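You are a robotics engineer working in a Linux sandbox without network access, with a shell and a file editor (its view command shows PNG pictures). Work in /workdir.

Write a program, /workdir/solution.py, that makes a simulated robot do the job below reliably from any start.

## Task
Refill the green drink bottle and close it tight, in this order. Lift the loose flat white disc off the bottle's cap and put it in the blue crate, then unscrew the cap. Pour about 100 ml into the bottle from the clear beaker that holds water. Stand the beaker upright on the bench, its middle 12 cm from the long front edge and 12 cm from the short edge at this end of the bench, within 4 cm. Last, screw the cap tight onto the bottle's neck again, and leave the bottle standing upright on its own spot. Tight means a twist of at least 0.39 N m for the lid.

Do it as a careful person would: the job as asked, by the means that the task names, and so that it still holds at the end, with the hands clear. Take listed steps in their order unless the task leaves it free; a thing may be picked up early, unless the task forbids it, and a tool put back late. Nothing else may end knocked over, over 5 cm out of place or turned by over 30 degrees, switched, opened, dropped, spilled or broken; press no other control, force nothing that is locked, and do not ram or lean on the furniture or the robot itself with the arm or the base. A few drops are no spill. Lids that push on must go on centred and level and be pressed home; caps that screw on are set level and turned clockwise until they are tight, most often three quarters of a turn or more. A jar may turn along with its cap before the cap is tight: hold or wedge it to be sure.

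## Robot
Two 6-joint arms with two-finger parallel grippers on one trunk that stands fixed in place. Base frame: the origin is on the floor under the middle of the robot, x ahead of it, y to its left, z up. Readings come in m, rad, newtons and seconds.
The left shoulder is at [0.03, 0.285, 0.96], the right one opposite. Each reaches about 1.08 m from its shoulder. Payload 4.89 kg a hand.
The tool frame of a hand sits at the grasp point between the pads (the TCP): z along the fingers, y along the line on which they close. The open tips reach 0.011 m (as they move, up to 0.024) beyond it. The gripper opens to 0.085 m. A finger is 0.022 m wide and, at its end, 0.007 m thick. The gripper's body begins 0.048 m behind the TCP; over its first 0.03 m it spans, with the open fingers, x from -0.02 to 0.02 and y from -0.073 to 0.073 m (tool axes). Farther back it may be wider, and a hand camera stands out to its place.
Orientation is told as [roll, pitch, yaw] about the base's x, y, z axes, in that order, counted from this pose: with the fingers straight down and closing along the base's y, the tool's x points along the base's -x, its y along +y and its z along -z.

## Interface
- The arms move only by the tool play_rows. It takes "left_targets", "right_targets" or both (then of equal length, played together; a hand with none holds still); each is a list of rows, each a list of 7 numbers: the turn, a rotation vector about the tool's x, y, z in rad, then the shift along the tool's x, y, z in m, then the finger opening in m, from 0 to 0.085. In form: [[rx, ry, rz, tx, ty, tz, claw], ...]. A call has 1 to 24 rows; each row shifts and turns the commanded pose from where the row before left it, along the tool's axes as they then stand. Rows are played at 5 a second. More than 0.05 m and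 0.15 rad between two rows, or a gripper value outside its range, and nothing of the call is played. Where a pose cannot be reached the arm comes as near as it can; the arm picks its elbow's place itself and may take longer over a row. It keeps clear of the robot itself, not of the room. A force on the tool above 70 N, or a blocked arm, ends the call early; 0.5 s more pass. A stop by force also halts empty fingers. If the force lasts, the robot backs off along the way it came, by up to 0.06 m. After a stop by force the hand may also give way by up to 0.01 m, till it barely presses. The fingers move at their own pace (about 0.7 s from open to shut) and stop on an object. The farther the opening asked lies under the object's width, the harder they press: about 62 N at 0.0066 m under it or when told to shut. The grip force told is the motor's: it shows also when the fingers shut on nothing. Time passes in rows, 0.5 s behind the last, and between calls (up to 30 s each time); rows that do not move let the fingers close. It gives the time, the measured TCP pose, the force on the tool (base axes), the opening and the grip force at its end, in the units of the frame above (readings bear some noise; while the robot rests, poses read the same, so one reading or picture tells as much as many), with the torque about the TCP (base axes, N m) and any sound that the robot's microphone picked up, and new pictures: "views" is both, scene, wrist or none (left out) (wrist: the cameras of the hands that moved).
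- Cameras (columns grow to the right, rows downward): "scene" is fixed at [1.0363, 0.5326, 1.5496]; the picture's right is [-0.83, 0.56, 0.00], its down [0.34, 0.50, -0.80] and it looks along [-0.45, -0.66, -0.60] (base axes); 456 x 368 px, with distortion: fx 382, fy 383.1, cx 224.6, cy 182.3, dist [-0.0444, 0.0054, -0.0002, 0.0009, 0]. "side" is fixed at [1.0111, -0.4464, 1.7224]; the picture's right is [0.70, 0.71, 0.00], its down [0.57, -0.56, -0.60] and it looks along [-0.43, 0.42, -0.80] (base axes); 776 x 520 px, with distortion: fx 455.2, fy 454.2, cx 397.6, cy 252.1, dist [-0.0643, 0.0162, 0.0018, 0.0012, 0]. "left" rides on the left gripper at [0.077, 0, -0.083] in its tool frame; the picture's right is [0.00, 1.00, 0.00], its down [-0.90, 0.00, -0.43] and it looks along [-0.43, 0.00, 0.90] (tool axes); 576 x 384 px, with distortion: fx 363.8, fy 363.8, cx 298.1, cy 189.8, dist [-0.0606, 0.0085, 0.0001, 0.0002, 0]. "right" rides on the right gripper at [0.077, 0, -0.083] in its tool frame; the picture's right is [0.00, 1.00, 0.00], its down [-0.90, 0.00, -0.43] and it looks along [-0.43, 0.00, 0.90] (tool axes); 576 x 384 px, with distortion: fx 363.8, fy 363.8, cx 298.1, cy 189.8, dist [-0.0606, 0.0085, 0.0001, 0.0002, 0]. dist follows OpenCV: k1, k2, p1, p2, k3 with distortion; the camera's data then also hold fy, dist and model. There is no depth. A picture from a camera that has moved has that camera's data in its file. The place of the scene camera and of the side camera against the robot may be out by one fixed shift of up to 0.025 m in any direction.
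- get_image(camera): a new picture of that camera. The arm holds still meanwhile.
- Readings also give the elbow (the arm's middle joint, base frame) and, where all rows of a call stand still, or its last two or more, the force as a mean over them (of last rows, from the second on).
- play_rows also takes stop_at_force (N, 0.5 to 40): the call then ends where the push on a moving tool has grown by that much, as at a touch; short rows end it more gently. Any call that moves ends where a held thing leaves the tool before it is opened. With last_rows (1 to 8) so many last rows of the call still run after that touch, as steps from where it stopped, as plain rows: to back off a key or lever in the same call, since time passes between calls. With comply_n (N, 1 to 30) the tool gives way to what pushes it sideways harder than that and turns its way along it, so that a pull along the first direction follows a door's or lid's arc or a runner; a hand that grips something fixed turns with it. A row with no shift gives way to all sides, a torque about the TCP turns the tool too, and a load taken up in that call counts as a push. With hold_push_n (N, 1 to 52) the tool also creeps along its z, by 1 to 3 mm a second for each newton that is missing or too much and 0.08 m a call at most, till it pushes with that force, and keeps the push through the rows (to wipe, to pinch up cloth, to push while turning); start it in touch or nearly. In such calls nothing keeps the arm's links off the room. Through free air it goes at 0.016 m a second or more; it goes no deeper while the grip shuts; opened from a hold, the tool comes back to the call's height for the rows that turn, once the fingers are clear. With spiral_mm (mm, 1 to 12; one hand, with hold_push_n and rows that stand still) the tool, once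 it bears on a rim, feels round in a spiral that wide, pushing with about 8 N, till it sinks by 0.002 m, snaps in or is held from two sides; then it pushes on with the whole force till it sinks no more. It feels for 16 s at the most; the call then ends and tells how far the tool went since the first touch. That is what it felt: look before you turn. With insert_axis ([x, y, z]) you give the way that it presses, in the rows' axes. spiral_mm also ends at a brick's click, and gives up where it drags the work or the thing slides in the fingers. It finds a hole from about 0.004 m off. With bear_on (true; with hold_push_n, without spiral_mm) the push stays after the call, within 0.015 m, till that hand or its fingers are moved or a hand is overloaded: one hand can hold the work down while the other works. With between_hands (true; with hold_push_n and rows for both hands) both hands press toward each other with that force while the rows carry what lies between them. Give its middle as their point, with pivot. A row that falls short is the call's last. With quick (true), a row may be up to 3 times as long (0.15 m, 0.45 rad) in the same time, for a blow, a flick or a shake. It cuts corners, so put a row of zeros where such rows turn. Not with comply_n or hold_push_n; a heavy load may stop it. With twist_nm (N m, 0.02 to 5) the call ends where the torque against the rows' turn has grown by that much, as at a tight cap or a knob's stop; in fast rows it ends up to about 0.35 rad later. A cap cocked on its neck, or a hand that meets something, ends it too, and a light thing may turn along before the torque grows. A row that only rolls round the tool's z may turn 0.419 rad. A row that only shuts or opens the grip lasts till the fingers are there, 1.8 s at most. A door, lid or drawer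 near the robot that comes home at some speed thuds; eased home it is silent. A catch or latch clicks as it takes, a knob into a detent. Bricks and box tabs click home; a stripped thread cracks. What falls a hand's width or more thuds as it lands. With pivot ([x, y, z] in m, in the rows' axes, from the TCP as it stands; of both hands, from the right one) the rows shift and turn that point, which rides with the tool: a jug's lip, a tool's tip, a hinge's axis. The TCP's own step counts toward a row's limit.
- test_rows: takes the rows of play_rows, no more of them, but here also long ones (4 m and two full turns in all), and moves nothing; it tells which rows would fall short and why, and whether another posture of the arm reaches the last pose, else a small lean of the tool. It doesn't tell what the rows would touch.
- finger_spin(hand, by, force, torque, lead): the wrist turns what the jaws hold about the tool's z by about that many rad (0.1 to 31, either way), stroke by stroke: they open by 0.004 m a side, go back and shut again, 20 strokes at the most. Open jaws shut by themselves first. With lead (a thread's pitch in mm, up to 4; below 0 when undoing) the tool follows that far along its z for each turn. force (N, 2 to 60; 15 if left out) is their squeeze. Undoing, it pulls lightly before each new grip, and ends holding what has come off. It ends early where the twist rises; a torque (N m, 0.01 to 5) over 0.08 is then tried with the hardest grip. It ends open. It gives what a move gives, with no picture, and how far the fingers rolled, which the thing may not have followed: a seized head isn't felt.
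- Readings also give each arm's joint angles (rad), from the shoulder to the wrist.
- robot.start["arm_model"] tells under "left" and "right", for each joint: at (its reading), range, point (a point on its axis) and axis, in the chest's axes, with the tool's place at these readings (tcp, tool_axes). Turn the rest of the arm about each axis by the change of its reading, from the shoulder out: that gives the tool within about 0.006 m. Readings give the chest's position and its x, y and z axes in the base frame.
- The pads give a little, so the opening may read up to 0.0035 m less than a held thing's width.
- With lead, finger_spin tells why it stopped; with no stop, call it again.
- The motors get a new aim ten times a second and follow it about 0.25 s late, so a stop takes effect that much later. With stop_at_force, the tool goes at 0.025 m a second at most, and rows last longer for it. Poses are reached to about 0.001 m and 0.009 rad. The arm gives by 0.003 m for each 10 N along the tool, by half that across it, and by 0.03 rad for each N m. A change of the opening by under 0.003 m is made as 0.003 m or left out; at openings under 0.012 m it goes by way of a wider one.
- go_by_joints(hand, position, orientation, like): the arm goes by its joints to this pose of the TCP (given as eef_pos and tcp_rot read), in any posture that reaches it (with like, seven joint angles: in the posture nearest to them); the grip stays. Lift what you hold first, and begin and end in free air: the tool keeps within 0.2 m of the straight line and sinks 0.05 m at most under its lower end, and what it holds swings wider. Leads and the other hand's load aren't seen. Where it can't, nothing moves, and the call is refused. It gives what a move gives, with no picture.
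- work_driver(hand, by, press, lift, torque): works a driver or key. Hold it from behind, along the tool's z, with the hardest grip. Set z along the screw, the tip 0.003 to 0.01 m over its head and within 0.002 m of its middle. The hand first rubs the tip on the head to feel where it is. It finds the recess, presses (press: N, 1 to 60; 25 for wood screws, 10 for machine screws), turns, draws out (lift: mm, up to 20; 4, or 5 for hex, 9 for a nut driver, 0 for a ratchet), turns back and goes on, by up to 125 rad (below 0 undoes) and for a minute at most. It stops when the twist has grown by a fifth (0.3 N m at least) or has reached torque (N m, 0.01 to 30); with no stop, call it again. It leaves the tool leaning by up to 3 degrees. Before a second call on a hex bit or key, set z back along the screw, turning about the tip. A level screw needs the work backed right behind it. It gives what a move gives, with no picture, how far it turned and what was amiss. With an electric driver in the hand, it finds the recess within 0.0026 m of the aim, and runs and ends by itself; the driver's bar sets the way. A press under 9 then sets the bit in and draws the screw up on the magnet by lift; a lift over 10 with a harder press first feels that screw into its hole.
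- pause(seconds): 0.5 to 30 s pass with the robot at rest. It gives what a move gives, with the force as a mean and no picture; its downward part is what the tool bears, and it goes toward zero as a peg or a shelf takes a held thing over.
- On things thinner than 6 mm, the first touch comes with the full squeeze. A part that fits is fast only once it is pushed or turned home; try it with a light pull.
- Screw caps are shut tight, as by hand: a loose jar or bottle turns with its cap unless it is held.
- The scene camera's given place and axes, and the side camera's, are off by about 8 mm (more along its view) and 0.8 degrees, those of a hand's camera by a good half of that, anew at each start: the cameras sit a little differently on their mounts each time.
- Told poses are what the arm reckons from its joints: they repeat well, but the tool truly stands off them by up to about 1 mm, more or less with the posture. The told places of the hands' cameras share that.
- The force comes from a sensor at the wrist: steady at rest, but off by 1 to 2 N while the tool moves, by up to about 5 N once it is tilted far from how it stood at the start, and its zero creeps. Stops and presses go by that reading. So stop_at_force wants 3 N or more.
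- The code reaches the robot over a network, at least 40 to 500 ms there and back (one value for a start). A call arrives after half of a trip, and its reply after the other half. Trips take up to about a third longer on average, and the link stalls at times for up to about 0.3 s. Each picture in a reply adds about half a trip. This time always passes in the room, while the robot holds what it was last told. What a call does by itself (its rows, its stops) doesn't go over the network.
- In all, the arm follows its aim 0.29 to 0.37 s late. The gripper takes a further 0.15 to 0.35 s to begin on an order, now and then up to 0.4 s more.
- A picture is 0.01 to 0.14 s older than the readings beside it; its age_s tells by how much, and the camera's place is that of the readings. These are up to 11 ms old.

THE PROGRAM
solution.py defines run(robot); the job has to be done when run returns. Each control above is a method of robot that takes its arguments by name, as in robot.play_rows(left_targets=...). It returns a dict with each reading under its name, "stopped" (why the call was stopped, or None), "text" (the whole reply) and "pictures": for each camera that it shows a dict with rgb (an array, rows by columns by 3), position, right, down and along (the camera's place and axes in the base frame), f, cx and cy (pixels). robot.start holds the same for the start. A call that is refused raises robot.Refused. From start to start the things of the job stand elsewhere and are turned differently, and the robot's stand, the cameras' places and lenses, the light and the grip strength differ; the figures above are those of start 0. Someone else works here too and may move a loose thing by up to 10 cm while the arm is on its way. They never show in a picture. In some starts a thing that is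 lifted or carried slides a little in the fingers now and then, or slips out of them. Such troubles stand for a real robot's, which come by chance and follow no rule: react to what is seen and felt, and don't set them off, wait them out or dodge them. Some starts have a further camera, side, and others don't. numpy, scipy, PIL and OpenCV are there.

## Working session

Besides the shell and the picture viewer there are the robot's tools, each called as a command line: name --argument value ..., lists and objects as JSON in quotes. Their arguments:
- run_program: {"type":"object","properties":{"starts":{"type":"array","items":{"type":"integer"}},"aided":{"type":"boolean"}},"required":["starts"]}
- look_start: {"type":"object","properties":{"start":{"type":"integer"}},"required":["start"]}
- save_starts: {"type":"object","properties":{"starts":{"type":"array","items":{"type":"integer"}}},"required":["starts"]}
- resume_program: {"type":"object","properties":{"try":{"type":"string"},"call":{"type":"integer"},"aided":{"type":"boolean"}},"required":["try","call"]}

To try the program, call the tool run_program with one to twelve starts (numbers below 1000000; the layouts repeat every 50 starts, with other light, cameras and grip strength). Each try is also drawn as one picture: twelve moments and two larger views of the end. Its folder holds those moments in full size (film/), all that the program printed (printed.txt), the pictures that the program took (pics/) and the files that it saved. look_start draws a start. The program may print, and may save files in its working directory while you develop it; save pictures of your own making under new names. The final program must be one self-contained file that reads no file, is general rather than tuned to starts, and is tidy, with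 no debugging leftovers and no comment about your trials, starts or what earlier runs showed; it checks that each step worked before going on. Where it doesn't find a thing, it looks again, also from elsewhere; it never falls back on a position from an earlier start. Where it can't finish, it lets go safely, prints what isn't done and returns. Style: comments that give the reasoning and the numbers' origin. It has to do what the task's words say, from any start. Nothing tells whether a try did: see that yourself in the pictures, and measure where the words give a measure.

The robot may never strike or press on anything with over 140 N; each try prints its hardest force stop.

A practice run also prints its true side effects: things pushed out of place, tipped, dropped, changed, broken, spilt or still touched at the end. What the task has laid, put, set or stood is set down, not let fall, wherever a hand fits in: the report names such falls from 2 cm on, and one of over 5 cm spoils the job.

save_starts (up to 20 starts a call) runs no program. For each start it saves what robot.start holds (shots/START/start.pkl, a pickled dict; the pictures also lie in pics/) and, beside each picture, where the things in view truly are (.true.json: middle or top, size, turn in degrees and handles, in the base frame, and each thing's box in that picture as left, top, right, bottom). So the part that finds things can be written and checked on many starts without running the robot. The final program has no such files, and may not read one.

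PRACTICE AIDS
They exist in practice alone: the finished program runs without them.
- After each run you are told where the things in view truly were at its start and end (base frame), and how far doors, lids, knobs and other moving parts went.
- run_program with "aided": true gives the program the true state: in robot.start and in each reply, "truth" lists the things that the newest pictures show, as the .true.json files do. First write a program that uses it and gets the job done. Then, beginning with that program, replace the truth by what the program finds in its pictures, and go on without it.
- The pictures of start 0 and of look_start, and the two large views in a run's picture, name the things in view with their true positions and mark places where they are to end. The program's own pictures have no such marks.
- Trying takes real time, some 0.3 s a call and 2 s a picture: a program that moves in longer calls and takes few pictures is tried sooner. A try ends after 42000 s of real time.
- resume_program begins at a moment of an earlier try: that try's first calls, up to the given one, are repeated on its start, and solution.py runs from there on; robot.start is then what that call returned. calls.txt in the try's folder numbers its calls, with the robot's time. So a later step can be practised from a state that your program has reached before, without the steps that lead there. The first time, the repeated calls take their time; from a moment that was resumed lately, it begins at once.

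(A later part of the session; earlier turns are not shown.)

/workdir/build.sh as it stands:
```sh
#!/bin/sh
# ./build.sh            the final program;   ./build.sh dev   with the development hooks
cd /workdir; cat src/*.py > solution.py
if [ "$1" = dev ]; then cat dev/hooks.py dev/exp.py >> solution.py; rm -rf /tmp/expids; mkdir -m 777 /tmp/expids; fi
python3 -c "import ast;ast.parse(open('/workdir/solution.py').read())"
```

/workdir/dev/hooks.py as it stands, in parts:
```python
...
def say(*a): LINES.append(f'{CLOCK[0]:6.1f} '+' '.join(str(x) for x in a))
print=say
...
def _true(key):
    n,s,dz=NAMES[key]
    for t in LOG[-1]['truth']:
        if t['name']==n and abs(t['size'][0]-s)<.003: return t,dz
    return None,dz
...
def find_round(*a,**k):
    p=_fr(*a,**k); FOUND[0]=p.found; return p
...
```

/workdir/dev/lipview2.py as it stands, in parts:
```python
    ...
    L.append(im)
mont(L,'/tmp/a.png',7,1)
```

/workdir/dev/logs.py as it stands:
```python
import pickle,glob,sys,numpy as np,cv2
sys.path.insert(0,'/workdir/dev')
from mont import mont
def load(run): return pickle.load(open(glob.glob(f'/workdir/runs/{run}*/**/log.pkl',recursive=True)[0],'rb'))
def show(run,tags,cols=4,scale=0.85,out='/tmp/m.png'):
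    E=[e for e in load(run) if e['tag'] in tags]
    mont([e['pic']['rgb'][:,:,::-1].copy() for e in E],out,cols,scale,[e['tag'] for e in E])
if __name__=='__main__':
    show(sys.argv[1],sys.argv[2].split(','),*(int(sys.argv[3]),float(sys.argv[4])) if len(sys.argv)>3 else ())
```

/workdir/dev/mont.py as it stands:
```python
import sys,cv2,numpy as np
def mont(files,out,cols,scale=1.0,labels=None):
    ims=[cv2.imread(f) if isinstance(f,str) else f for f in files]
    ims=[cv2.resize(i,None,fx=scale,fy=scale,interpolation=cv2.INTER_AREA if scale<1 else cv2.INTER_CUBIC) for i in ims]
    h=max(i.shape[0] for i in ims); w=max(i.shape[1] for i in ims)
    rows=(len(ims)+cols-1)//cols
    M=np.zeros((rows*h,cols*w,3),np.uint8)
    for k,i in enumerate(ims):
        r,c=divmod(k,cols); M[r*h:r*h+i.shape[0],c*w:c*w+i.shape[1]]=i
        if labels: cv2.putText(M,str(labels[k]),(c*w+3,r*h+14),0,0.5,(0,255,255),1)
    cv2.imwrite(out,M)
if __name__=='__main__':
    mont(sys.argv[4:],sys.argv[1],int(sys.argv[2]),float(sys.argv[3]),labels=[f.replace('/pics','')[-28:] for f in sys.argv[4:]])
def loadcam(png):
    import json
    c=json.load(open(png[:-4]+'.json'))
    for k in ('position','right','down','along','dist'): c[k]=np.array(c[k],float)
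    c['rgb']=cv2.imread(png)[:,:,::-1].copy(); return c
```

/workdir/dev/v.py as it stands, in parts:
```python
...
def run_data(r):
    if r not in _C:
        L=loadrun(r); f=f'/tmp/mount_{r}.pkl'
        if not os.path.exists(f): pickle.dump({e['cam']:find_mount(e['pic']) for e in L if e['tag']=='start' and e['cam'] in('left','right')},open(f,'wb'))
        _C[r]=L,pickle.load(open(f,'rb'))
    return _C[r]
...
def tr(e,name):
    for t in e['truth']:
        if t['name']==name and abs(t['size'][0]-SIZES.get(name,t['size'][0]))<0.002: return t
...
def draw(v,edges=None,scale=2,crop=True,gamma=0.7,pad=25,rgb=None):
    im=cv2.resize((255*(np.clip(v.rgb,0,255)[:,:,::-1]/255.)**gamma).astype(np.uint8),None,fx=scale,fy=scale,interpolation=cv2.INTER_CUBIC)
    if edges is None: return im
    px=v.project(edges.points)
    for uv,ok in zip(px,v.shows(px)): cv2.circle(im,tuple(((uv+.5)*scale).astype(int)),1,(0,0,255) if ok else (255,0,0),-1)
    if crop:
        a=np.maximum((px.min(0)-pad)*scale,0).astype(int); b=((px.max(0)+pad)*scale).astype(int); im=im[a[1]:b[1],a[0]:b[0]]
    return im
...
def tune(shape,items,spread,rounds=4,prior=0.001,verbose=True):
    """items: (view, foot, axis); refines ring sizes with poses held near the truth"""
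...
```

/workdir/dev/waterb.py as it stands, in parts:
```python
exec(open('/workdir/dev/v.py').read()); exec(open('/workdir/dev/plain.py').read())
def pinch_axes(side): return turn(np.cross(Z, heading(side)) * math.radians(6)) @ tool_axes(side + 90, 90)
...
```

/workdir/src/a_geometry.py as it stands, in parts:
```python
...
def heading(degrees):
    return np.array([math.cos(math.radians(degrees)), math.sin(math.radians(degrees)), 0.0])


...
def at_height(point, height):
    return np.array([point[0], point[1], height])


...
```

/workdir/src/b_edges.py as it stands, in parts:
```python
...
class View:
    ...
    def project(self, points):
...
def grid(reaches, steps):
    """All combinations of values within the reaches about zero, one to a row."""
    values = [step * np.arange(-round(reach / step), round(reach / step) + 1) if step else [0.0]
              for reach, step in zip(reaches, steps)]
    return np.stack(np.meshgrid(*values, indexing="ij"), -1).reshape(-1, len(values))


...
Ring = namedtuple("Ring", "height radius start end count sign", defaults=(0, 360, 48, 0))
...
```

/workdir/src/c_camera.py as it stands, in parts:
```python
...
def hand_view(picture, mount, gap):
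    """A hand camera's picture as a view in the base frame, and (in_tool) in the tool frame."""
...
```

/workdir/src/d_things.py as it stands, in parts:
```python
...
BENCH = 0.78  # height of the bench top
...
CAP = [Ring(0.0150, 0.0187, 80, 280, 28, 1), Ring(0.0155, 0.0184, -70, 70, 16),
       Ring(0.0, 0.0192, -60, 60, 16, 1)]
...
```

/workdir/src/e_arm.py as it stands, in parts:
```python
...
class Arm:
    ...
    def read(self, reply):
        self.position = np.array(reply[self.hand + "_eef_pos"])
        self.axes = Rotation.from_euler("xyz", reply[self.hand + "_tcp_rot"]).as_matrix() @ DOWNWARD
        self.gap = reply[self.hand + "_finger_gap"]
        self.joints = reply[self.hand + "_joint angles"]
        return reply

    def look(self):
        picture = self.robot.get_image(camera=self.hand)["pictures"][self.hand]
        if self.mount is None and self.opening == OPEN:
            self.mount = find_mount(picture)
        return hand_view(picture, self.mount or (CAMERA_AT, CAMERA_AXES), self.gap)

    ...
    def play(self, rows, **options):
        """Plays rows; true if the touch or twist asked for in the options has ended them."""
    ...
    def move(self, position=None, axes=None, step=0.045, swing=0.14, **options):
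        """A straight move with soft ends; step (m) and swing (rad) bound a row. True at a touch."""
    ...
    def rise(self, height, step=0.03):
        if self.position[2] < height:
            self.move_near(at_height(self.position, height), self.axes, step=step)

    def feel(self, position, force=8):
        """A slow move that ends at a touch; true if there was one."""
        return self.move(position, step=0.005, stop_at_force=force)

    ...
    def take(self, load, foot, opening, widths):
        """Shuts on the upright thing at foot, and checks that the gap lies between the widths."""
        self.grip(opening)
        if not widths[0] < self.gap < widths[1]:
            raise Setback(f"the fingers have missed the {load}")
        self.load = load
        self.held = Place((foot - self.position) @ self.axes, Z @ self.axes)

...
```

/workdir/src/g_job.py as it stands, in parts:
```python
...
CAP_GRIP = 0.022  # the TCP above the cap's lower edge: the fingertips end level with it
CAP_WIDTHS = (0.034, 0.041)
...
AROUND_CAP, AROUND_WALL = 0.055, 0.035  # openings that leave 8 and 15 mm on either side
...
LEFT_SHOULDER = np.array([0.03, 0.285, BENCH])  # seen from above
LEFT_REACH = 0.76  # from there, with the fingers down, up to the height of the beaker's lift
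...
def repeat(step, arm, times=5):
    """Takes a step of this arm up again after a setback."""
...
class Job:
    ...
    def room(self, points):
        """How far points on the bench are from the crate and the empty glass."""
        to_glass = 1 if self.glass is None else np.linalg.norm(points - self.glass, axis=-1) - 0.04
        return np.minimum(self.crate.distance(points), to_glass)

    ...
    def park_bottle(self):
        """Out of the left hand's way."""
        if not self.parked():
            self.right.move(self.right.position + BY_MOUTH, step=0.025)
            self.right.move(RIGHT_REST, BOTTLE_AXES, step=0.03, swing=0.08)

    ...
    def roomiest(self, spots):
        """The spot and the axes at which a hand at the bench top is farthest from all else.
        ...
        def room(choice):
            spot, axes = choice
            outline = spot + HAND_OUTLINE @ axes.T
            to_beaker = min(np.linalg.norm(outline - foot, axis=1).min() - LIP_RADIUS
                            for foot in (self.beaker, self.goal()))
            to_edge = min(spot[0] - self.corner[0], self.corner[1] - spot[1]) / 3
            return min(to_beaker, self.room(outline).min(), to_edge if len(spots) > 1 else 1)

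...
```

run_program --starts '[6,20,21,24,25,27]' --aided true

```text
start 6: the program ran to its end; ended at 134 s after 68 calls; force stops 0; side effects: drink tipped; drink was pushed out of place; drink was dropped, not set down; picture: runs/040_start6/film.png
truly, at the start (base frame, m): plastic lid middle [0.86, -0.115, 1.014], turned -90.0 degrees; sample crate middle [0.617, -0.167, 0.83], turned -108.0 degrees; drink bottle middle [0.86, -0.115, 0.892], turned -35.0 degrees; beaker middle [0.609, 0.223, 0.841], turned 116.0 degrees; lab bench middle [0.927, -1.615, 0.39], turned -90.0 degrees; sample bag middle [0.675, -0.23, 0.836], turned -18.0 degrees; sample bag middle [0.694, -0.212, 0.842], turned -18.0 degrees; sample bag middle [0.693, -0.175, 0.845], turned -18.0 degrees; sample bag middle [0.692, -0.199, 0.837], turned -18.0 degrees; sample bag middle [0.71, -0.142, 0.848], turned -18.0 degrees; sample bag middle [0.709, -0.166, 0.841], turned -18.0 degrees; sample bag middle [0.709, -0.127, 0.845], turned -18.0 degrees
truly, at the end (base frame, m): plastic lid middle [0.57, -0.118, 0.789], turned -41.0 degrees; sample crate middle [0.617, -0.167, 0.83], turned -108.0 degrees; drink bottle middle [0.388, -0.219, 0.032], turned -13.0 degrees; beaker middle [0.609, 0.223, 0.841], turned 116.0 degrees; lab bench middle [0.927, -1.615, 0.39], turned -90.0 degrees; sample bag middle [0.673, -0.238, 0.831], turned -18.0 degrees; sample bag middle [0.694, -0.212, 0.842], turned -18.0 degrees; sample bag middle [0.693, -0.175, 0.845], turned -18.0 degrees; sample bag middle [0.692, -0.199, 0.837], turned -18.0 degrees; sample bag middle [0.709, -0.166, 0.841], turned -18.0 degrees; sample bag middle [0.71, -0.143, 0.848], turned -18.0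 degrees; sample bag middle [0.709, -0.127, 0.845], turned -18.0 degrees; sample bag middle [0.538, -0.492, 0.783], turned 2.0 degrees; sample bag middle [0.611, -0.495, 0.783], turned 2.0 degrees; sample bag middle [0.582, -0.538, 0.79], turned -6.0 degrees
   0.0 EXP 1 {'AT': (0.55, 0.03, 1.07)}
 114.2 joints [-0.026, 0.115, 0.0, 1.302, 1.419, 1.571, -0.026]
 125.4 TRUE {'name': 'drink bottle', 'centre': [0.388, -0.219, 0.032], 'size': [0.064, 0.064, 0.225], 'yaw': -13.0, 'tilt': 90, 'foot_top_z': [-0.009, 0.073]}

start 20: the program ran to its end; ended at 109 s after 70 calls; force stops 0; side effects: drink tipped; drink was pushed out of place; picture: runs/040_start20/film.png
truly, at the start (base frame, m): plastic lid middle [0.96, -0.015, 1.014], turned -90.0 degrees; sample crate middle [0.677, -0.118, 0.83], turned -99.0 degrees; drink bottle middle [0.96, -0.015, 0.892], turned -35.0 degrees; beaker middle [0.742, 0.312, 0.841], turned 73.0 degrees; lab bench middle [1.027, -1.515, 0.39], turned -90.0 degrees
truly, at the end (base frame, m): plastic lid middle [0.622, -0.082, 0.789], turned -33.0 degrees; sample crate middle [0.677, -0.118, 0.83], turned -99.0 degrees; drink bottle middle [0.631, -0.061, 0.867], turned -162.0 degrees; beaker middle [0.742, 0.312, 0.841], turned 73.0 degrees; lab bench middle [1.027, -1.515, 0.39], turned -90.0 degrees; sample bag middle [0.762, -0.064, 0.845], turned -9.0 degrees; sample bag middle [0.766, -0.08, 0.847], turned -9.0 degrees; sample bag middle [0.749, -0.131, 0.836], turned -9.0 degrees; lid middle [0.557, -0.106, 0.804], turned -162.0 degrees; sample bag middle [0.765, -0.113, 0.835], turned -9.0 degrees; sample bag middle [0.738, -0.177, 0.846], turned -9.0 degrees; sample bag middle [0.75, -0.159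, 0.83], turned -9.0 degrees; sample bag middle [0.753, -0.172, 0.836], turned -9.0 degrees; sample bag middle [0.638, -0.392, 0.783], turned 2.0 degrees; sample bag middle [0.711, -0.395, 0.783], turned 2.0 degrees; test order form middle [0.824, -0.36, 0.78], its own corners [[0.793, -0.464, 0.78], [0.912, -0.423, 0.78], [0.854, -0.257, 0.78], [0.736, -0.297, 0.78]], 100% lying open
   0.0 EXP 2 {'AT': (0.8, -0.08, 1.07)}
  94.7 joints [-0.026, 0.115, 0.0, 1.302, 1.419, 1.573, -0.024]
 103.1 TRUE {'name': 'drink bottle', 'centre': [0.631, -0.061, 0.867], 'size': [0.064, 0.064, 0.225], 'yaw': -162.0, 'tilt': 126, 'foot_top_z': [0.772, 0.962]}

start 21: the program ran to its end; ended at 110 s after 66 calls; force stops 0; side effects: drink tipped; drink was pushed out of place; picture: runs/040_start21/film.png
truly, at the start (base frame, m): plastic lid middle [0.96, -0.115, 1.014], turned -90.0 degrees; sample crate middle [0.74, -0.092, 0.83], turned 8.0 degrees; drink bottle middle [0.96, -0.115, 0.892], turned -35.0 degrees; beaker middle [0.749, 0.194, 0.841], turned -159.0 degrees; lab bench middle [1.027, -1.615, 0.39], turned -90.0 degrees
truly, at the end (base frame, m): plastic lid middle [0.776, -0.146, 0.789], turned -107.0 degrees; sample crate middle [0.74, -0.092, 0.83], turned 8.0 degrees; drink bottle middle [0.475, -0.287, 0.032], turned 126.0 degrees; beaker middle [0.749, 0.194, 0.841], turned -159.0 degrees; lab bench middle [1.027, -1.615, 0.39], turned -90.0 degrees; sample bag middle [0.638, -0.492, 0.783], turned 2.0 degrees; sample bag middle [0.664, -0.027, 0.845], turned 98.0 degrees; sample bag middle [0.677, -0.019, 0.848], turned 98.0 degrees; sample bag middle [0.711, -0.495, 0.783], turned 2.0 degrees; sample bag middle [0.682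, -0.538, 0.79], turned -6.0 degrees; sample bag middle [0.699, -0.01, 0.841], turned 98.0 degrees; sample bag middle [0.714, -0.02, 0.845], turned 98.0 degrees; sample bag middle [0.736, -0.011, 0.837], turned 98.0 degrees; sample bag middle [0.747, -0.003, 0.842], turned 98.0 degrees
   0.0 EXP 4 {'AT': (0.62, 0.12, 1.07)}
  94.5 joints [-0.026, 0.117, 0.0, 1.3, 1.419, 1.569, -0.021]
 103.5 TRUE {'name': 'drink bottle', 'centre': [0.475, -0.287, 0.032], 'size': [0.064, 0.064, 0.225], 'yaw': 126.0, 'tilt': 90, 'foot_top_z': [-0.011, 0.075]}

start 24: the program ran to its end; ended at 129 s after 68 calls; force stops 0; side effects: drink tipped; drink was pushed out of place; drink was dropped, not set down; picture: runs/040_start24/film.png
truly, at the start (base frame, m): plastic lid middle [0.86, -0.065, 1.014], turned -90.0 degrees; sample crate middle [0.578, -0.097, 0.83], turned -79.0 degrees; drink bottle middle [0.86, -0.065, 0.892], turned -35.0 degrees; beaker middle [0.67, 0.154, 0.841], turned -172.0 degrees; lab bench middle [0.927, -1.565, 0.39], turned -90.0 degrees; sample bag middle [0.66, -0.123, 0.836], turned 11.0 degrees; sample bag middle [0.667, -0.098, 0.842], turned 11.0 degrees
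truly, at the end (base frame, m): plastic lid middle [0.515, -0.078, 0.789], turned -16.0 degrees; sample crate middle [0.578, -0.097, 0.83], turned -79.0 degrees; drink bottle middle [2.746, 2.027, 0.032], turned -147.0 degrees; beaker middle [0.67, 0.154, 0.841], turned -172.0 degrees; lab bench middle [0.927, -1.565, 0.39], turned -90.0 degrees; sample bag middle [0.667, -0.098, 0.842], turned 11.0 degrees; sample bag middle [0.648, -0.066, 0.845], turned 11.0 degrees; sample bag middle [0.647, -0.03, 0.848], turned 11.0 degrees; sample bag middle [0.658, -0.051, 0.841], turned 11.0 degrees; sample bag middle [0.659, -0.088, 0.837], turned 11.0 degrees; sample bag middle [0.638, -0.017, 0.845], turned 11.0 degrees; sample bag middle [0.662, -0.131, 0.831], turned 11.0 degrees; monitor middle [1.084, -0.326, 1.035], turned -90.0 degrees; drinking glass middle [0.839, 0.121, 0.838], turned -90.0 degrees; cotton wad middle [0.993, -0.098, 0.824]; lid middle [1.002, -0.247, 0.86], turned -90.0 degrees
   0.0 EXP 0 {'AT': (0.58, 0.1, 1.07)}
 114.5 joints [-0.024, 0.117, 0.0, 1.299, 1.417, 1.573, -0.635]
 125.1 TRUE {'name': 'drink bottle', 'centre': [2.746, 2.027, 0.032], 'size': [0.064, 0.064, 0.225], 'yaw': -147.0, 'tilt': 90, 'foot_top_z': [-0.013, 0.077]}
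 128.9 CRASH Traceback (most recent call last):
  File "solution.py", line 1450, in run
    try: _run(Spy(robot))
         ~~~~^^^^^^^^^^^^
  File "solution.py", line 1466, in _run
    arm.move(at_hei

start 25: the program ran to its end; ended at 121 s after 67 calls; force stops 0; side effects: drink tipped; drink was pushed out of place; picture: runs/040_start25/film.png
truly, at the start (base frame, m): plastic lid middle [0.86, -0.015, 1.014], turned -90.0 degrees; sample crate middle [0.577, -0.122, 0.83], turned -97.0 degrees; drink bottle middle [0.86, -0.015, 0.892], turned -35.0 degrees; beaker middle [0.634, 0.326, 0.841], turned -169.0 degrees; lab bench middle [0.927, -1.515, 0.39], turned -90.0 degrees; sample bag middle [0.653, -0.115, 0.845], turned -7.0 degrees; sample bag middle [0.664, -0.08, 0.848], turned -7.0 degrees; sample bag middle [0.661, -0.151, 0.842], turned -7.0 degrees; sample bag middle [0.646, -0.172, 0.836], turned -7.0 degrees; sample bag middle [0.66, -0.065, 0.845], turned -7.0 degrees; sample bag middle [0.657, -0.139, 0.837], turned -7.0 degrees; sample bag middle [0.667, -0.103, 0.841], turned -7.0 degrees
truly, at the end (base frame, m): plastic lid middle [0.522, -0.09, 0.789], turned -31.0 degrees; sample crate middle [0.577, -0.122, 0.83], turned -97.0 degrees; drink bottle middle [0.929, -0.007, 0.812], turned 133.0 degrees; beaker middle [0.634, 0.326, 0.841], turned -169.0 degrees; lab bench middle [0.927, -1.515, 0.39], turned -90.0 degrees; sample bag middle [0.664, -0.08, 0.848], turned -7.0 degrees; sample bag middle [0.66, -0.065, 0.845], turned -7.0 degrees; sample bag middle [0.667, -0.103, 0.841], turned -7.0 degrees; sample bag middle [0.653, -0.115, 0.845], turned -7.0 degrees; lid middle [1.002, -0.197, 0.86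], turned -90.0 degrees; cotton wad middle [0.993, -0.048, 0.824]; sample bag middle [0.661, -0.151, 0.842], turned -7.0 degrees; sample cup middle [0.995, -0.11, 0.825], turned -90.0 degrees; sample bag middle [0.657, -0.139, 0.837], turned -7.0 degrees; monitor middle [1.084, -0.276, 1.035], turned -90.0 degrees; sample bag middle [0.646, -0.172, 0.836], turned -7.0 degrees
truly, parts that move: left gas strut turns from -40 (shut) to 25 (open) degrees: -0 at the start, -0 to -0 on the way, -0 at the end; left strut rod slides from -10 (shut) to 135 (open) mm: 0.2 at the start, 0.2 to 0.2 on the way, 0.2 at the end
   0.0 EXP 5 {'AT': (0.76, 0.0, 1.05)}
 107.7 joints [-0.026, 0.119, 0.0, 1.297, 1.412, 1.571, -0.023]
 117.8 TRUE {'name': 'drink bottle', 'centre': [0.929, -0.007, 0.812], 'size': [0.064, 0.064, 0.225], 'yaw': 133.0, 'tilt': 90, 'foot_top_z': [0.768, 0.856]}
 120.8 CRASH Traceback (most recent call last):
  File "solution.py", line 1450, in run
    try: _run(Spy(robot))
         ~~~~^^^^^^^^^^^^
  File "solution.py", line 1466, in _run
    arm.move(at_hei

start 27: the program ran to its end; ended at 108 s after 66 calls; force stops 0; side effects: drink tipped; drink was pushed out of place; drink was dropped, not set down; picture: runs/040_start27/film.png
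truly, at the start (base frame, m): plastic lid middle [0.91, -0.115, 1.014], turned -90.0 degrees; sample crate middle [0.671, -0.221, 0.83], turned -99.0 degrees; drink bottle middle [0.91, -0.115, 0.892], turned -35.0 degrees; beaker middle [0.551, 0.045, 0.841], turned 131.0 degrees; lab bench middle [0.977, -1.615, 0.39], turned -90.0 degrees
truly, at the end (base frame, m): plastic lid middle [0.619, -0.181, 0.789], turned -33.0 degrees; sample crate middle [0.671, -0.222, 0.83], turned -99.0 degrees; drink bottle middle [0.588, -0.199, 0.857], turned -31.0 degrees; beaker middle [0.551, 0.045, 0.841], turned 131.0 degrees; lab bench middle [0.977, -1.615, 0.39], turned -90.0 degrees; lid middle [0.598, -0.101, 0.9], turned -31.0 degrees; sample bag middle [0.748, -0.217, 0.845], turned -9.0 degrees; sample bag middle [0.759, -0.182, 0.848], turned -9.0 degrees; sample bag middle [0.755, -0.167, 0.845], turned -9.0 degrees; sample bag middle [0.75, -0.241, 0.837], turned -9.0 degrees; sample bag middle [0.761, -0.205, 0.841], turned -9.0 degrees; sample bag middle [0.754, -0.254, 0.842], turned -9.0 degrees; sample bag middle [0.737, -0.283, 0.831], turned -9.0 degrees; sample bag middle [0.588, -0.492, 0.783], turned 2.0 degrees; sample bag middle [0.661, -0.495, 0.783], turned 2.0 degrees; test order form middle [0.774, -0.46, 0.78], its own corners [[0.743, -0.564, 0.78], [0.862, -0.523, 0.78], [0.804, -0.357, 0.78], [0.686, -0.397, 0.78]], 100% lying open
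   0.0 EXP 3 {'AT': (0.6, -0.16, 1.08)}
  93.3 joints [-0.026, 0.119, 0.0, 1.299, 1.414, 1.571, -0.023]
 101.8 TRUE {'name': 'drink bottle', 'centre': [0.588, -0.199, 0.857], 'size': [0.064, 0.064, 0.225], 'yaw': -31.0, 'tilt': 66, 'foot_top_z': [0.77, 0.943]}
```

```bash
cd /workdir && cat > dev/exp.py <<'E'
EXP=[dict(H=0.94),dict(H=1.08),dict(H=1.2)]
def _run(robot):
    job=Job(robot); arm=job.left
    repeat(job.survey,job.left); repeat(job.disc_to_crate,job.right); repeat(job.pick_bottle,job.right); repeat(job.unscrew,arm)
    job.park_bottle()
    spots = job.corner + [0.2, -0.2, 0] + grid([0.16, 0.16, 0], [0.02, 0.02, 0])
    spot, axes = job.roomiest([s for s in spots if job.room(s) > 0.05 and np.linalg.norm(s - LEFT_SHOULDER) < LEFT_REACH])
    rng=np.random.default_rng(int(job.corner[0]*1e6))
    for k in range(7):
        d=heading(rng.uniform(20,70))
        arm.move(at_height(spot,H)-0.16*d,axes)
        rows=arm.rows([(arm.position+0.03*(i+1)*d,arm.axes) for i in range(8)])
        for r in rows[2:]: r[6]=0.046
        arm.load=None; arm.opening=0.046; arm.play(rows,stop_at_force=None) if 0 else robot.play_rows(left_targets=rows,views='none')
        arm.read(robot.pause(seconds=3)); arm.opening=AROUND_CAP
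        arm.move(at_height(spot,1.15),axes); arm.look(); t,_=_true('cap')
        if not t: say('DROP',H,'not seen'); break
        c=np.array(t['centre']); say('DROP',H,'tilt',t['tilt'],'off',(c-spot)*1000)
        if c[2]<0.77 or 20<t['tilt']<160 or job.room(c)<0.03: break
        foot,ax=job.roomiest([at_height(c,BENCH)])
        arm.move(foot+0.16*Z,ax); arm.look(); arm.move(foot+0.06*Z); arm.look()
        if arm.feel(foot+CAP_GRIP*Z): break
        arm.take('cap',foot,0.02,CAP_WIDTHS); arm.rise(H)
E
rm -rf /tmp/expids; mkdir /tmp/expids; ./build.sh dev
```

```text
(no output)
```

run_program --starts '[28,29,31,32,33,37]' --aided true

```text
start 28: the program ran to its end; ended at 147 s after 76 calls; force stops 0; side effects: drink was pushed out of place; drink is still touched; picture: runs/041_start28/film.png
truly, at the start (base frame, m): plastic lid middle [0.91, -0.114, 1.014], turned -90.0 degrees; sample crate middle [0.609, -0.125, 0.83], turned -12.0 degrees; drink bottle middle [0.91, -0.114, 0.892], turned -35.0 degrees; beaker middle [0.818, 0.203, 0.841], turned -136.0 degrees; lab bench middle [0.977, -1.615, 0.39], turned -90.0 degrees
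truly, at the end (base frame, m): 
   0.0 EXP 4 {'H': 1.08}
 146.3 DROP 1.08 not seen

start 29: the program ran to its end; ended at 175 s after 94 calls; force stops 0; side effects: drink was pushed out of place; drink is still touched; picture: runs/041_start29/film.png
truly, at the start (base frame, m): plastic lid middle [0.86, -0.014, 1.014], turned -90.0 degrees; sample crate middle [0.6, -0.101, 0.83], turned -96.0 degrees; drink bottle middle [0.86, -0.014, 0.892], turned -35.0 degrees; beaker middle [0.673, 0.29, 0.841], turned 97.0 degrees; lab bench middle [0.927, -1.515, 0.39], turned -90.0 degrees
truly, at the end (base frame, m): plastic lid middle [0.546, -0.067, 0.789], turned -31.0 degrees; sample crate middle [0.6, -0.101, 0.83], turned -96.0 degrees; drink bottle middle [0.546, -0.217, 1.047], turned -35.0 degrees; beaker middle [0.673, 0.29, 0.841], turned 97.0 degrees; lab bench middle [0.927, -1.515, 0.39], turned -90.0 degrees; sample bag middle [0.67, -0.151, 0.836], turned -6.0 degrees; sample bag middle [0.684, -0.129, 0.842], turned -6.0 degrees; sample bag middle [0.68, -0.117, 0.837], turned -6.0 degrees; sample bag middle [0.676, -0.093, 0.845], turned -6.0 degrees; sample bag middle [0.69, -0.081, 0.841], turned -6.0 degrees; sample bag middle [0.686, -0.058, 0.848], turned -6.0 degrees; sample bag middle [0.682, -0.043, 0.845], turned -6.0 degrees; sample bag middle [0.538, -0.392, 0.783], turned 2.0 degrees; sample bag middle [0.611, -0.395, 0.783], turned 2.0 degrees; drinking glass middle [0.839, 0.171, 0.838], turned -90.0 degrees; sample bag middle [0.582, -0.438, 0.79], turned -6.0 degrees
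truly, parts that move: left gas strut turns from -40 (shut) to 25 (open) degrees: -0 at the start, -0 to -0 on the way, -0 at the end; left strut rod slides from -10 (shut) to 135 (open) mm: 0.2 at the start, 0.2 to 0.2 on the way, 0.2 at the end
   0.0 EXP 3 {'H': 0.94}
 152.2 DROP 0.94 tilt 0 off [-25.5 -44.6   8. ]
 174.4 DROP 0.94 not seen

start 31: the program ran to its end; ended at 175 s after 96 calls; force stops 0; side effects: drink was pushed out of place; drink is still touched; water jug is still touched; drink/cap was dropped, not set down; picture: runs/041_start31/film.png
truly, at the start (base frame, m): plastic lid middle [0.96, -0.115, 1.014], turned -90.0 degrees; sample crate middle [0.721, -0.221, 0.83], turned -99.0 degrees; drink bottle middle [0.96, -0.115, 0.892], turned -35.0 degrees; beaker middle [0.628, 0.023, 0.841], turned -170.0 degrees; lab bench middle [1.027, -1.615, 0.39], turned -90.0 degrees
truly, at the end (base frame, m): plastic lid middle [0.667, -0.183, 0.789], turned -33.0 degrees; sample crate middle [0.721, -0.221, 0.83], turned -99.0 degrees; drink bottle middle [0.545, -0.215, 1.049], turned -36.0 degrees; beaker middle [0.626, 0.023, 0.841], turned -170.0 degrees; lab bench middle [1.027, -1.615, 0.39], turned -90.0 degrees; lid middle [0.708, 0.032, 0.788], turned -164.0 degrees; sample bag middle [0.805, -0.167, 0.845], turned -9.0 degrees; drinking glass middle [0.939, 0.071, 0.838], turned -90.0 degrees; sample bag middle [0.809, -0.182, 0.848], turned -9.0 degrees; sample bag middle [0.812, -0.205, 0.841], turned -9.0 degrees; sample bag middle [0.798, -0.217, 0.845], turned -9.0 degrees; sample bag middle [0.8, -0.241, 0.837], turned -9.0 degrees; sample bag middle [0.804, -0.253, 0.842], turned -9.0 degrees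; sample bag middle [0.789, -0.274, 0.836], turned -9.0 degrees; sample bag middle [0.638, -0.492, 0.783], turned 2.0 degrees; cotton wad middle [1.093, -0.148, 0.824]
   0.0 EXP 0 {'H': 0.94}
 144.1 DROP 0.94 tilt 180 off [-20.5 -63.1   8. ]
 164.8 DROP 0.94 tilt 180 off [-51.5 -55.1   8. ]

start 32: the program ran to its end; ended at 149 s after 77 calls; force stops 0; side effects: drink/cap on the floor; drink was pushed out of place; drink is still touched; picture: runs/041_start32/film.png
truly, at the start (base frame, m): plastic lid middle [0.91, -0.114, 1.014], turned -90.0 degrees; sample crate middle [0.659, -0.109, 0.83], turned 93.0 degrees; drink bottle middle [0.91, -0.114, 0.892], turned -35.0 degrees; beaker middle [0.706, 0.099, 0.841], turned 14.0 degrees; lab bench middle [0.977, -1.615, 0.39], turned -90.0 degrees
truly, at the end (base frame, m): plastic lid middle [0.715, -0.077, 0.789], turned -21.0 degrees; sample crate middle [0.659, -0.109, 0.83], turned 93.0 degrees; drink bottle middle [0.544, -0.217, 1.047], turned -36.0 degrees; beaker middle [0.706, 0.099, 0.841], turned 14.0 degrees; lab bench middle [0.977, -1.615, 0.39], turned -90.0 degrees; sample bag middle [0.581, -0.166, 0.848], turned -177.0 degrees; sample bag middle [0.588, -0.18, 0.845], turned -177.0 degrees; sample bag middle [0.574, -0.144, 0.841], turned -177.0 degrees; sample bag middle [0.585, -0.13, 0.845], turned -177.0 degrees; sample bag middle [0.578, -0.107, 0.837], turned -177.0 degrees; sample bag middle [0.571, -0.095, 0.842], turned -177.0 degrees; sample bag middle [0.582, -0.072, 0.836], turned -177.0 degrees; sample bag middle [0.588, -0.492, 0.783], turned 2.0 degrees; sample bag middle [0.661, -0.495, 0.783], turned 2.0 degrees; sample bag middle [0.632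, -0.538, 0.79], turned -6.0 degrees
   0.0 EXP 5 {'H': 1.2}
 148.6 DROP 1.2 not seen

start 33: the program ran to its end; ended at 196 s after 96 calls; force stops 0; side effects: drink was pushed out of place; drink is still touched; glass is still touched; drink/cap was dropped, not set down; picture: runs/041_start33/film.png
truly, at the start (base frame, m): plastic lid middle [0.86, -0.065, 1.014], turned -90.0 degrees; sample crate middle [0.637, -0.172, 0.83], turned -97.0 degrees; drink bottle middle [0.86, -0.065, 0.892], turned -35.0 degrees; beaker middle [0.588, 0.036, 0.841], turned 176.0 degrees; lab bench middle [0.927, -1.565, 0.39], turned -90.0 degrees
truly, at the end (base frame, m): plastic lid middle [0.581, -0.137, 0.789], turned -33.0 degrees; sample crate middle [0.637, -0.172, 0.83], turned -97.0 degrees; drink bottle middle [0.545, -0.218, 1.047], turned -36.0 degrees; beaker middle [0.588, 0.036, 0.841], turned 176.0 degrees; lab bench middle [0.927, -1.565, 0.39], turned -90.0 degrees; lid middle [0.759, 0.116, 0.788], turned 98.0 degrees; drinking glass middle [0.84, 0.121, 0.838], turned -90.0 degrees; sample bag middle [0.719, -0.115, 0.845], turned -7.0 degrees; sample bag middle [0.724, -0.129, 0.848], turned -7.0 degrees; sample bag middle [0.727, -0.153, 0.841], turned -7.0 degrees; sample bag middle [0.713, -0.165, 0.844], turned -7.0 degrees; sample bag middle [0.706, -0.232, 0.832], turned -7.0 degrees; sample bag middle [0.72, -0.209, 0.838], turned -7.0 degrees; sample bag middle [0.716, -0.195, 0.833], turned -7.0 degrees; cotton wad middle [0.993, -0.098, 0.824]; lens tissue box middle [1.002, -0.122, 0.797], turned -86.0 degrees
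   0.0 EXP 1 {'H': 1.08}
 164.0 DROP 1.08 tilt 0 off [93.5 82.6  8. ]
 188.5 DROP 1.08 tilt 180 off [ 42.5 -59.4   8. ]

start 37: the program ran to its end; ended at 149 s after 77 calls; force stops 0; side effects: drink was pushed out of place; drink is still touched; picture: runs/041_start37/film.png
truly, at the start (base frame, m): plastic lid middle [0.96, -0.065, 1.014], turned -90.0 degrees; sample crate middle [0.739, -0.134, 0.83], turned -14.0 degrees; drink bottle middle [0.96, -0.065, 0.892], turned -35.0 degrees; beaker middle [0.75, 0.2, 0.841], turned -146.0 degrees; lab bench middle [1.027, -1.565, 0.39], turned -90.0 degrees
truly, at the end (base frame, m): plastic lid middle [0.753, -0.195, 0.789], turned -127.0 degrees; sample crate middle [0.739, -0.134, 0.83], turned -14.0 degrees; drink bottle middle [0.547, -0.215, 1.047], turned -35.0 degrees; beaker middle [0.75, 0.2, 0.841], turned -146.0 degrees; lab bench middle [1.027, -1.565, 0.39], turned -90.0 degrees; sample bag middle [0.692, -0.046, 0.845], turned 76.0 degrees; sample bag middle [0.707, -0.043, 0.848], turned 76.0 degrees; sample bag middle [0.741, -0.057, 0.845], turned 76.0 degrees; sample bag middle [0.731, -0.043, 0.841], turned 76.0 degrees; lid middle [0.642, 0.052, 0.788], turned 114.0 degrees; sample bag middle [0.765, -0.057, 0.837], turned 76.0 degrees; sample bag middle [0.778, -0.054, 0.842], turned 76.0 degrees; sample bag middle [0.638, -0.442, 0.783], turned 2.0 degrees; sample bag middle [0.797, -0.071, 0.836], turned 76.0 degrees; sample bag middle [0.711, -0.445, 0.783], turned 2.0 degrees; sample bag middle [0.682, -0.488, 0.79], turned -6.0 degrees
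   0.0 EXP 2 {'H': 1.2}
 148.5 DROP 1.2 tilt 0 off [ 24.1 -24.1   8. ]
```

```bash
cd /workdir && cat > /tmp/t.py <<'E'
exec(open('/workdir/dev/v.py').read())
ims=[]
for r in ('041_start29','041_start31','041_start33','041_start37'):
    L,M=run_data(r)
    for e in L:
        if e['tag']!='' or e['cam']!='left': continue
        t=tr(e,'lid')
        if not t or t['centre'][2]>0.8: continue
        v=hand_view(e['pic'],M['left'],e['gap']); foot=at_height(t['centre'],BENCH)
        lv=0.01; step=4*np.linalg.norm(foot-v.position)/v.focal[0]
        p=find_round(v,CAP,foot+lv*Z,[.25,.25,0,0,0],[step,step,0,0,0],[1,1,1e-4,1e-4,1e-4],level=lv)
        print(r,t['tilt'],'h',round(e['p'][2],2),'found',round(p.found,2),(p.foot-foot)*1000)
        c=v.project(foot+0.008*Z); s=364*0.035/np.linalg.norm(foot-v.position)
        im=draw(v,None,scale=1,gamma=0.6); im=cv2.getRectSubPix(im,(int(2*s),int(2*s)),tuple(map(float,c))); im=cv2.resize(im,(200,200),interpolation=cv2.INTER_CUBIC)
        cv2.putText(im,f"{r[9:]} {t['tilt']} {p.found:.2f}",(3,14),0,.5,(0,255,255),1); ims.append(im)
ims+=[ims[0]*0]*(-len(ims)%6); cv2.imwrite('/tmp/a.png',np.vstack([np.hstack(ims[i:i+6]) for i in range(0,len(ims),6)]))
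E
python3 /tmp/t.py
```

```text
041_start29 0 h 1.15 found 1.0 [ 0.76 -1.42  0.01]
041_start29 0 h 0.94 found 1.0 [ 0.34 -1.49  0.  ]
041_start29 0 h 0.84 found 0.98 [ 0.59 -1.5   0.04]
041_start31 180 h 1.15 found 0.63 [ 1.26  2.12 -0.  ]
041_start31 180 h 0.94 found 0.57 [-0.95  0.61 -0.06]
041_start31 180 h 0.84 found 0.72 [-0.32  0.78  0.53]
041_start31 180 h 1.15 found 0.63 [2.26 0.62 0.  ]
041_start31 180 h 0.94 found 0.65 [-1.37 -0.33 -0.01]
041_start31 180 h 0.84 found 0.77 [ 0.71 -0.38  0.36]
041_start33 0 h 1.15 found 1.0 [-1.11  0.6  -0.  ]
041_start33 0 h 0.94 found 1.0 [-0.6   0.37  0.01]
041_start33 0 h 0.84 found 0.98 [-0.54  0.27  0.02]
041_start33 180 h 1.15 found 0.68 [-3.86  4.23  0.03]
041_start33 180 h 0.94 found 0.87 [-0.88 -0.11  0.03]
041_start33 180 h 0.84 found 0.75 [-0.36 -0.01  0.12]
041_start37 0 h 1.15 found 0.48 [ 22.42 -52.49  -0.  ]
```

View /tmp/a.png

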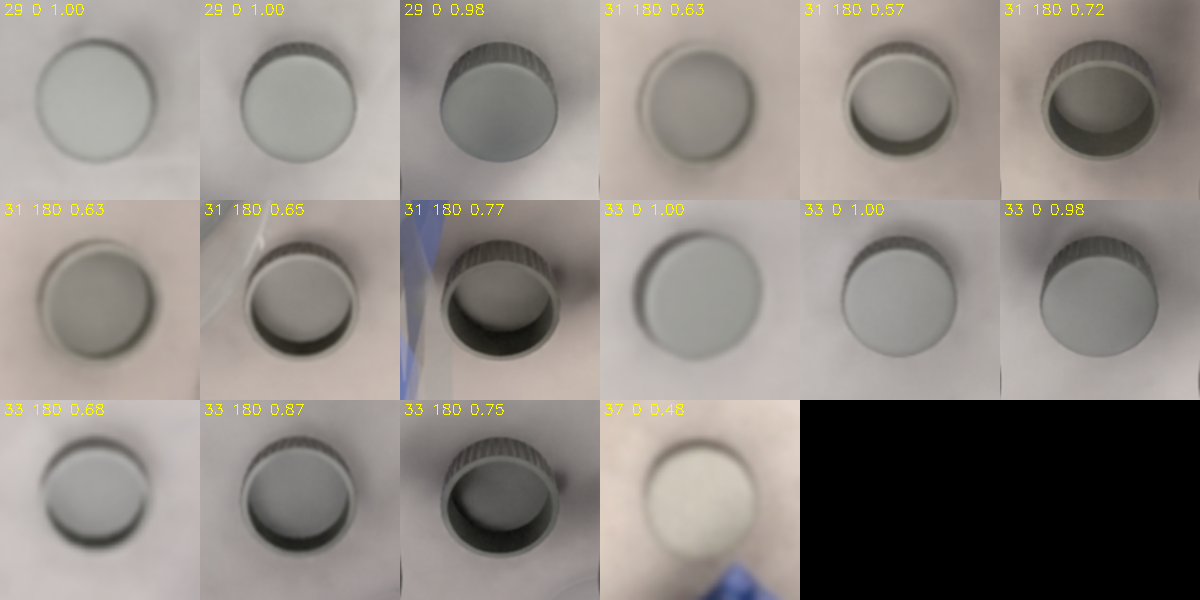

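```bash
cd /workdir && cat > /tmp/t.py <<'E'
exec(open('/workdir/dev/v.py').read())
UP=[Ring(0.0155, 0.0184, -70, 70, 16),Ring(0.0, 0.0192, -60, 60, 16, 1),Ring(0.016,0.017,100,260,20,1),Ring(0.0015,0.0168,110,250,20,-1)]
items_=[];allv=[]
for r in ('041_start29','041_start31','041_start33','041_start37'):
    L,M=run_data(r)
    for e in L:
        if e['tag']!='' or e['cam']!='left': continue
        t=tr(e,'lid')
        if not t or t['centre'][2]>0.8: continue
        v=hand_view(e['pic'],M['left'],e['gap']); foot=at_height(t['centre'],BENCH); allv.append((r,t['tilt'],e,v,foot))
        if t['tilt']>90 and e['p'][2]<1: items_.append((v,foot,Z,0.008))
ims=tune(UP,items_,[.002,.002,1e-4,1e-4,1e-4])
mont(ims,'/tmp/a.png') if 0 else None
def sc(v,shape,foot,reach):
    lv=np.mean([p.height for p in shape]); step=4*np.linalg.norm(foot-v.position)/v.focal[0]
    p=find_round(v,shape,foot+lv*Z,[reach,reach,0,0,0],[step,step,0,0,0],[1,1,1e-4,1e-4,1e-4],level=lv); return f'{p.found:.2f} {np.linalg.norm(p.foot-foot)*1000:5.1f}'
for r,tilt,e,v,foot in allv: print(r,tilt,round(e['p'][2],2),'CAP',sc(v,CAP,foot,.01),'UP',sc(v,UP,foot,.25),'floor',sc(v,UP[3:],foot,0))
E
python3 /tmp/t.py
```

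```text
   Ring [14.8 18.8] (-70, 70, 16, 0) shown 1.00 hit 0.98 (min 0.94) w 1.00 6999999999999999
   Ring [-0.3 19. ] (-60, 60, 16, 1) shown 1.00 hit 1.00 (min 1.00) w 1.00 9999999999999999
   Ring [15.6 16.4] (100, 260, 20, 1) shown 1.00 hit 1.00 (min 1.00) w 1.00 99999999999999999999
   Ring [ 1.7 16.5] (110, 250, 20, -1) shown 1.00 hit 0.82 (min 0.45) w 0.85 66666666886899999999
  pose sd [0.78 0.45 0.06 0.   0.  ] max [1.15 0.81 0.11 0.01 0.  ]
041_start29 0 1.15 CAP 1.00   1.6 UP 0.71   2.8 floor 1.00   3.4
041_start29 0 0.94 CAP 1.00   1.5 UP 0.43   1.7 floor 0.55   6.2
041_start29 0 0.84 CAP 0.98   1.6 UP 0.57   2.6 floor 0.15   2.1
041_start31 180 1.15 CAP 0.63   2.5 UP 0.81   1.4 floor 0.95   1.4
041_start31 180 0.94 CAP 0.57   1.1 UP 0.96   0.7 floor 0.70   2.9
041_start31 180 0.84 CAP 0.72   1.0 UP 0.68   0.9 floor 1.00   0.8
041_start31 180 1.15 CAP 0.63   2.3 UP 0.92   0.8 floor 0.90   0.9
041_start31 180 0.94 CAP 0.65   1.4 UP 0.99   0.9 floor 1.00   1.0
041_start31 180 0.84 CAP 0.77   0.9 UP 0.71   1.3 floor 0.80   2.3
041_start33 0 1.15 CAP 1.00   1.3 UP 0.71   0.9 floor 1.00   2.0
041_start33 0 0.94 CAP 1.00   0.7 UP 0.44   0.5 floor 0.90   4.8
041_start33 0 0.84 CAP 0.98   0.6 UP 0.64   3.1 floor 0.15   2.5
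041_start33 180 1.15 CAP 0.68   5.7 UP 0.99   2.0 floor 1.00   2.1
041_start33 180 0.94 CAP 0.87   0.9 UP 1.00   1.1 floor 1.00   1.0
041_start33 180 0.84 CAP 0.75   0.4 UP 0.62   0.8 floor 0.65   3.3
041_start37 0 1.15 CAP 0.73   0.3 UP 0.46   1.0 floor 1.00   4.0
```

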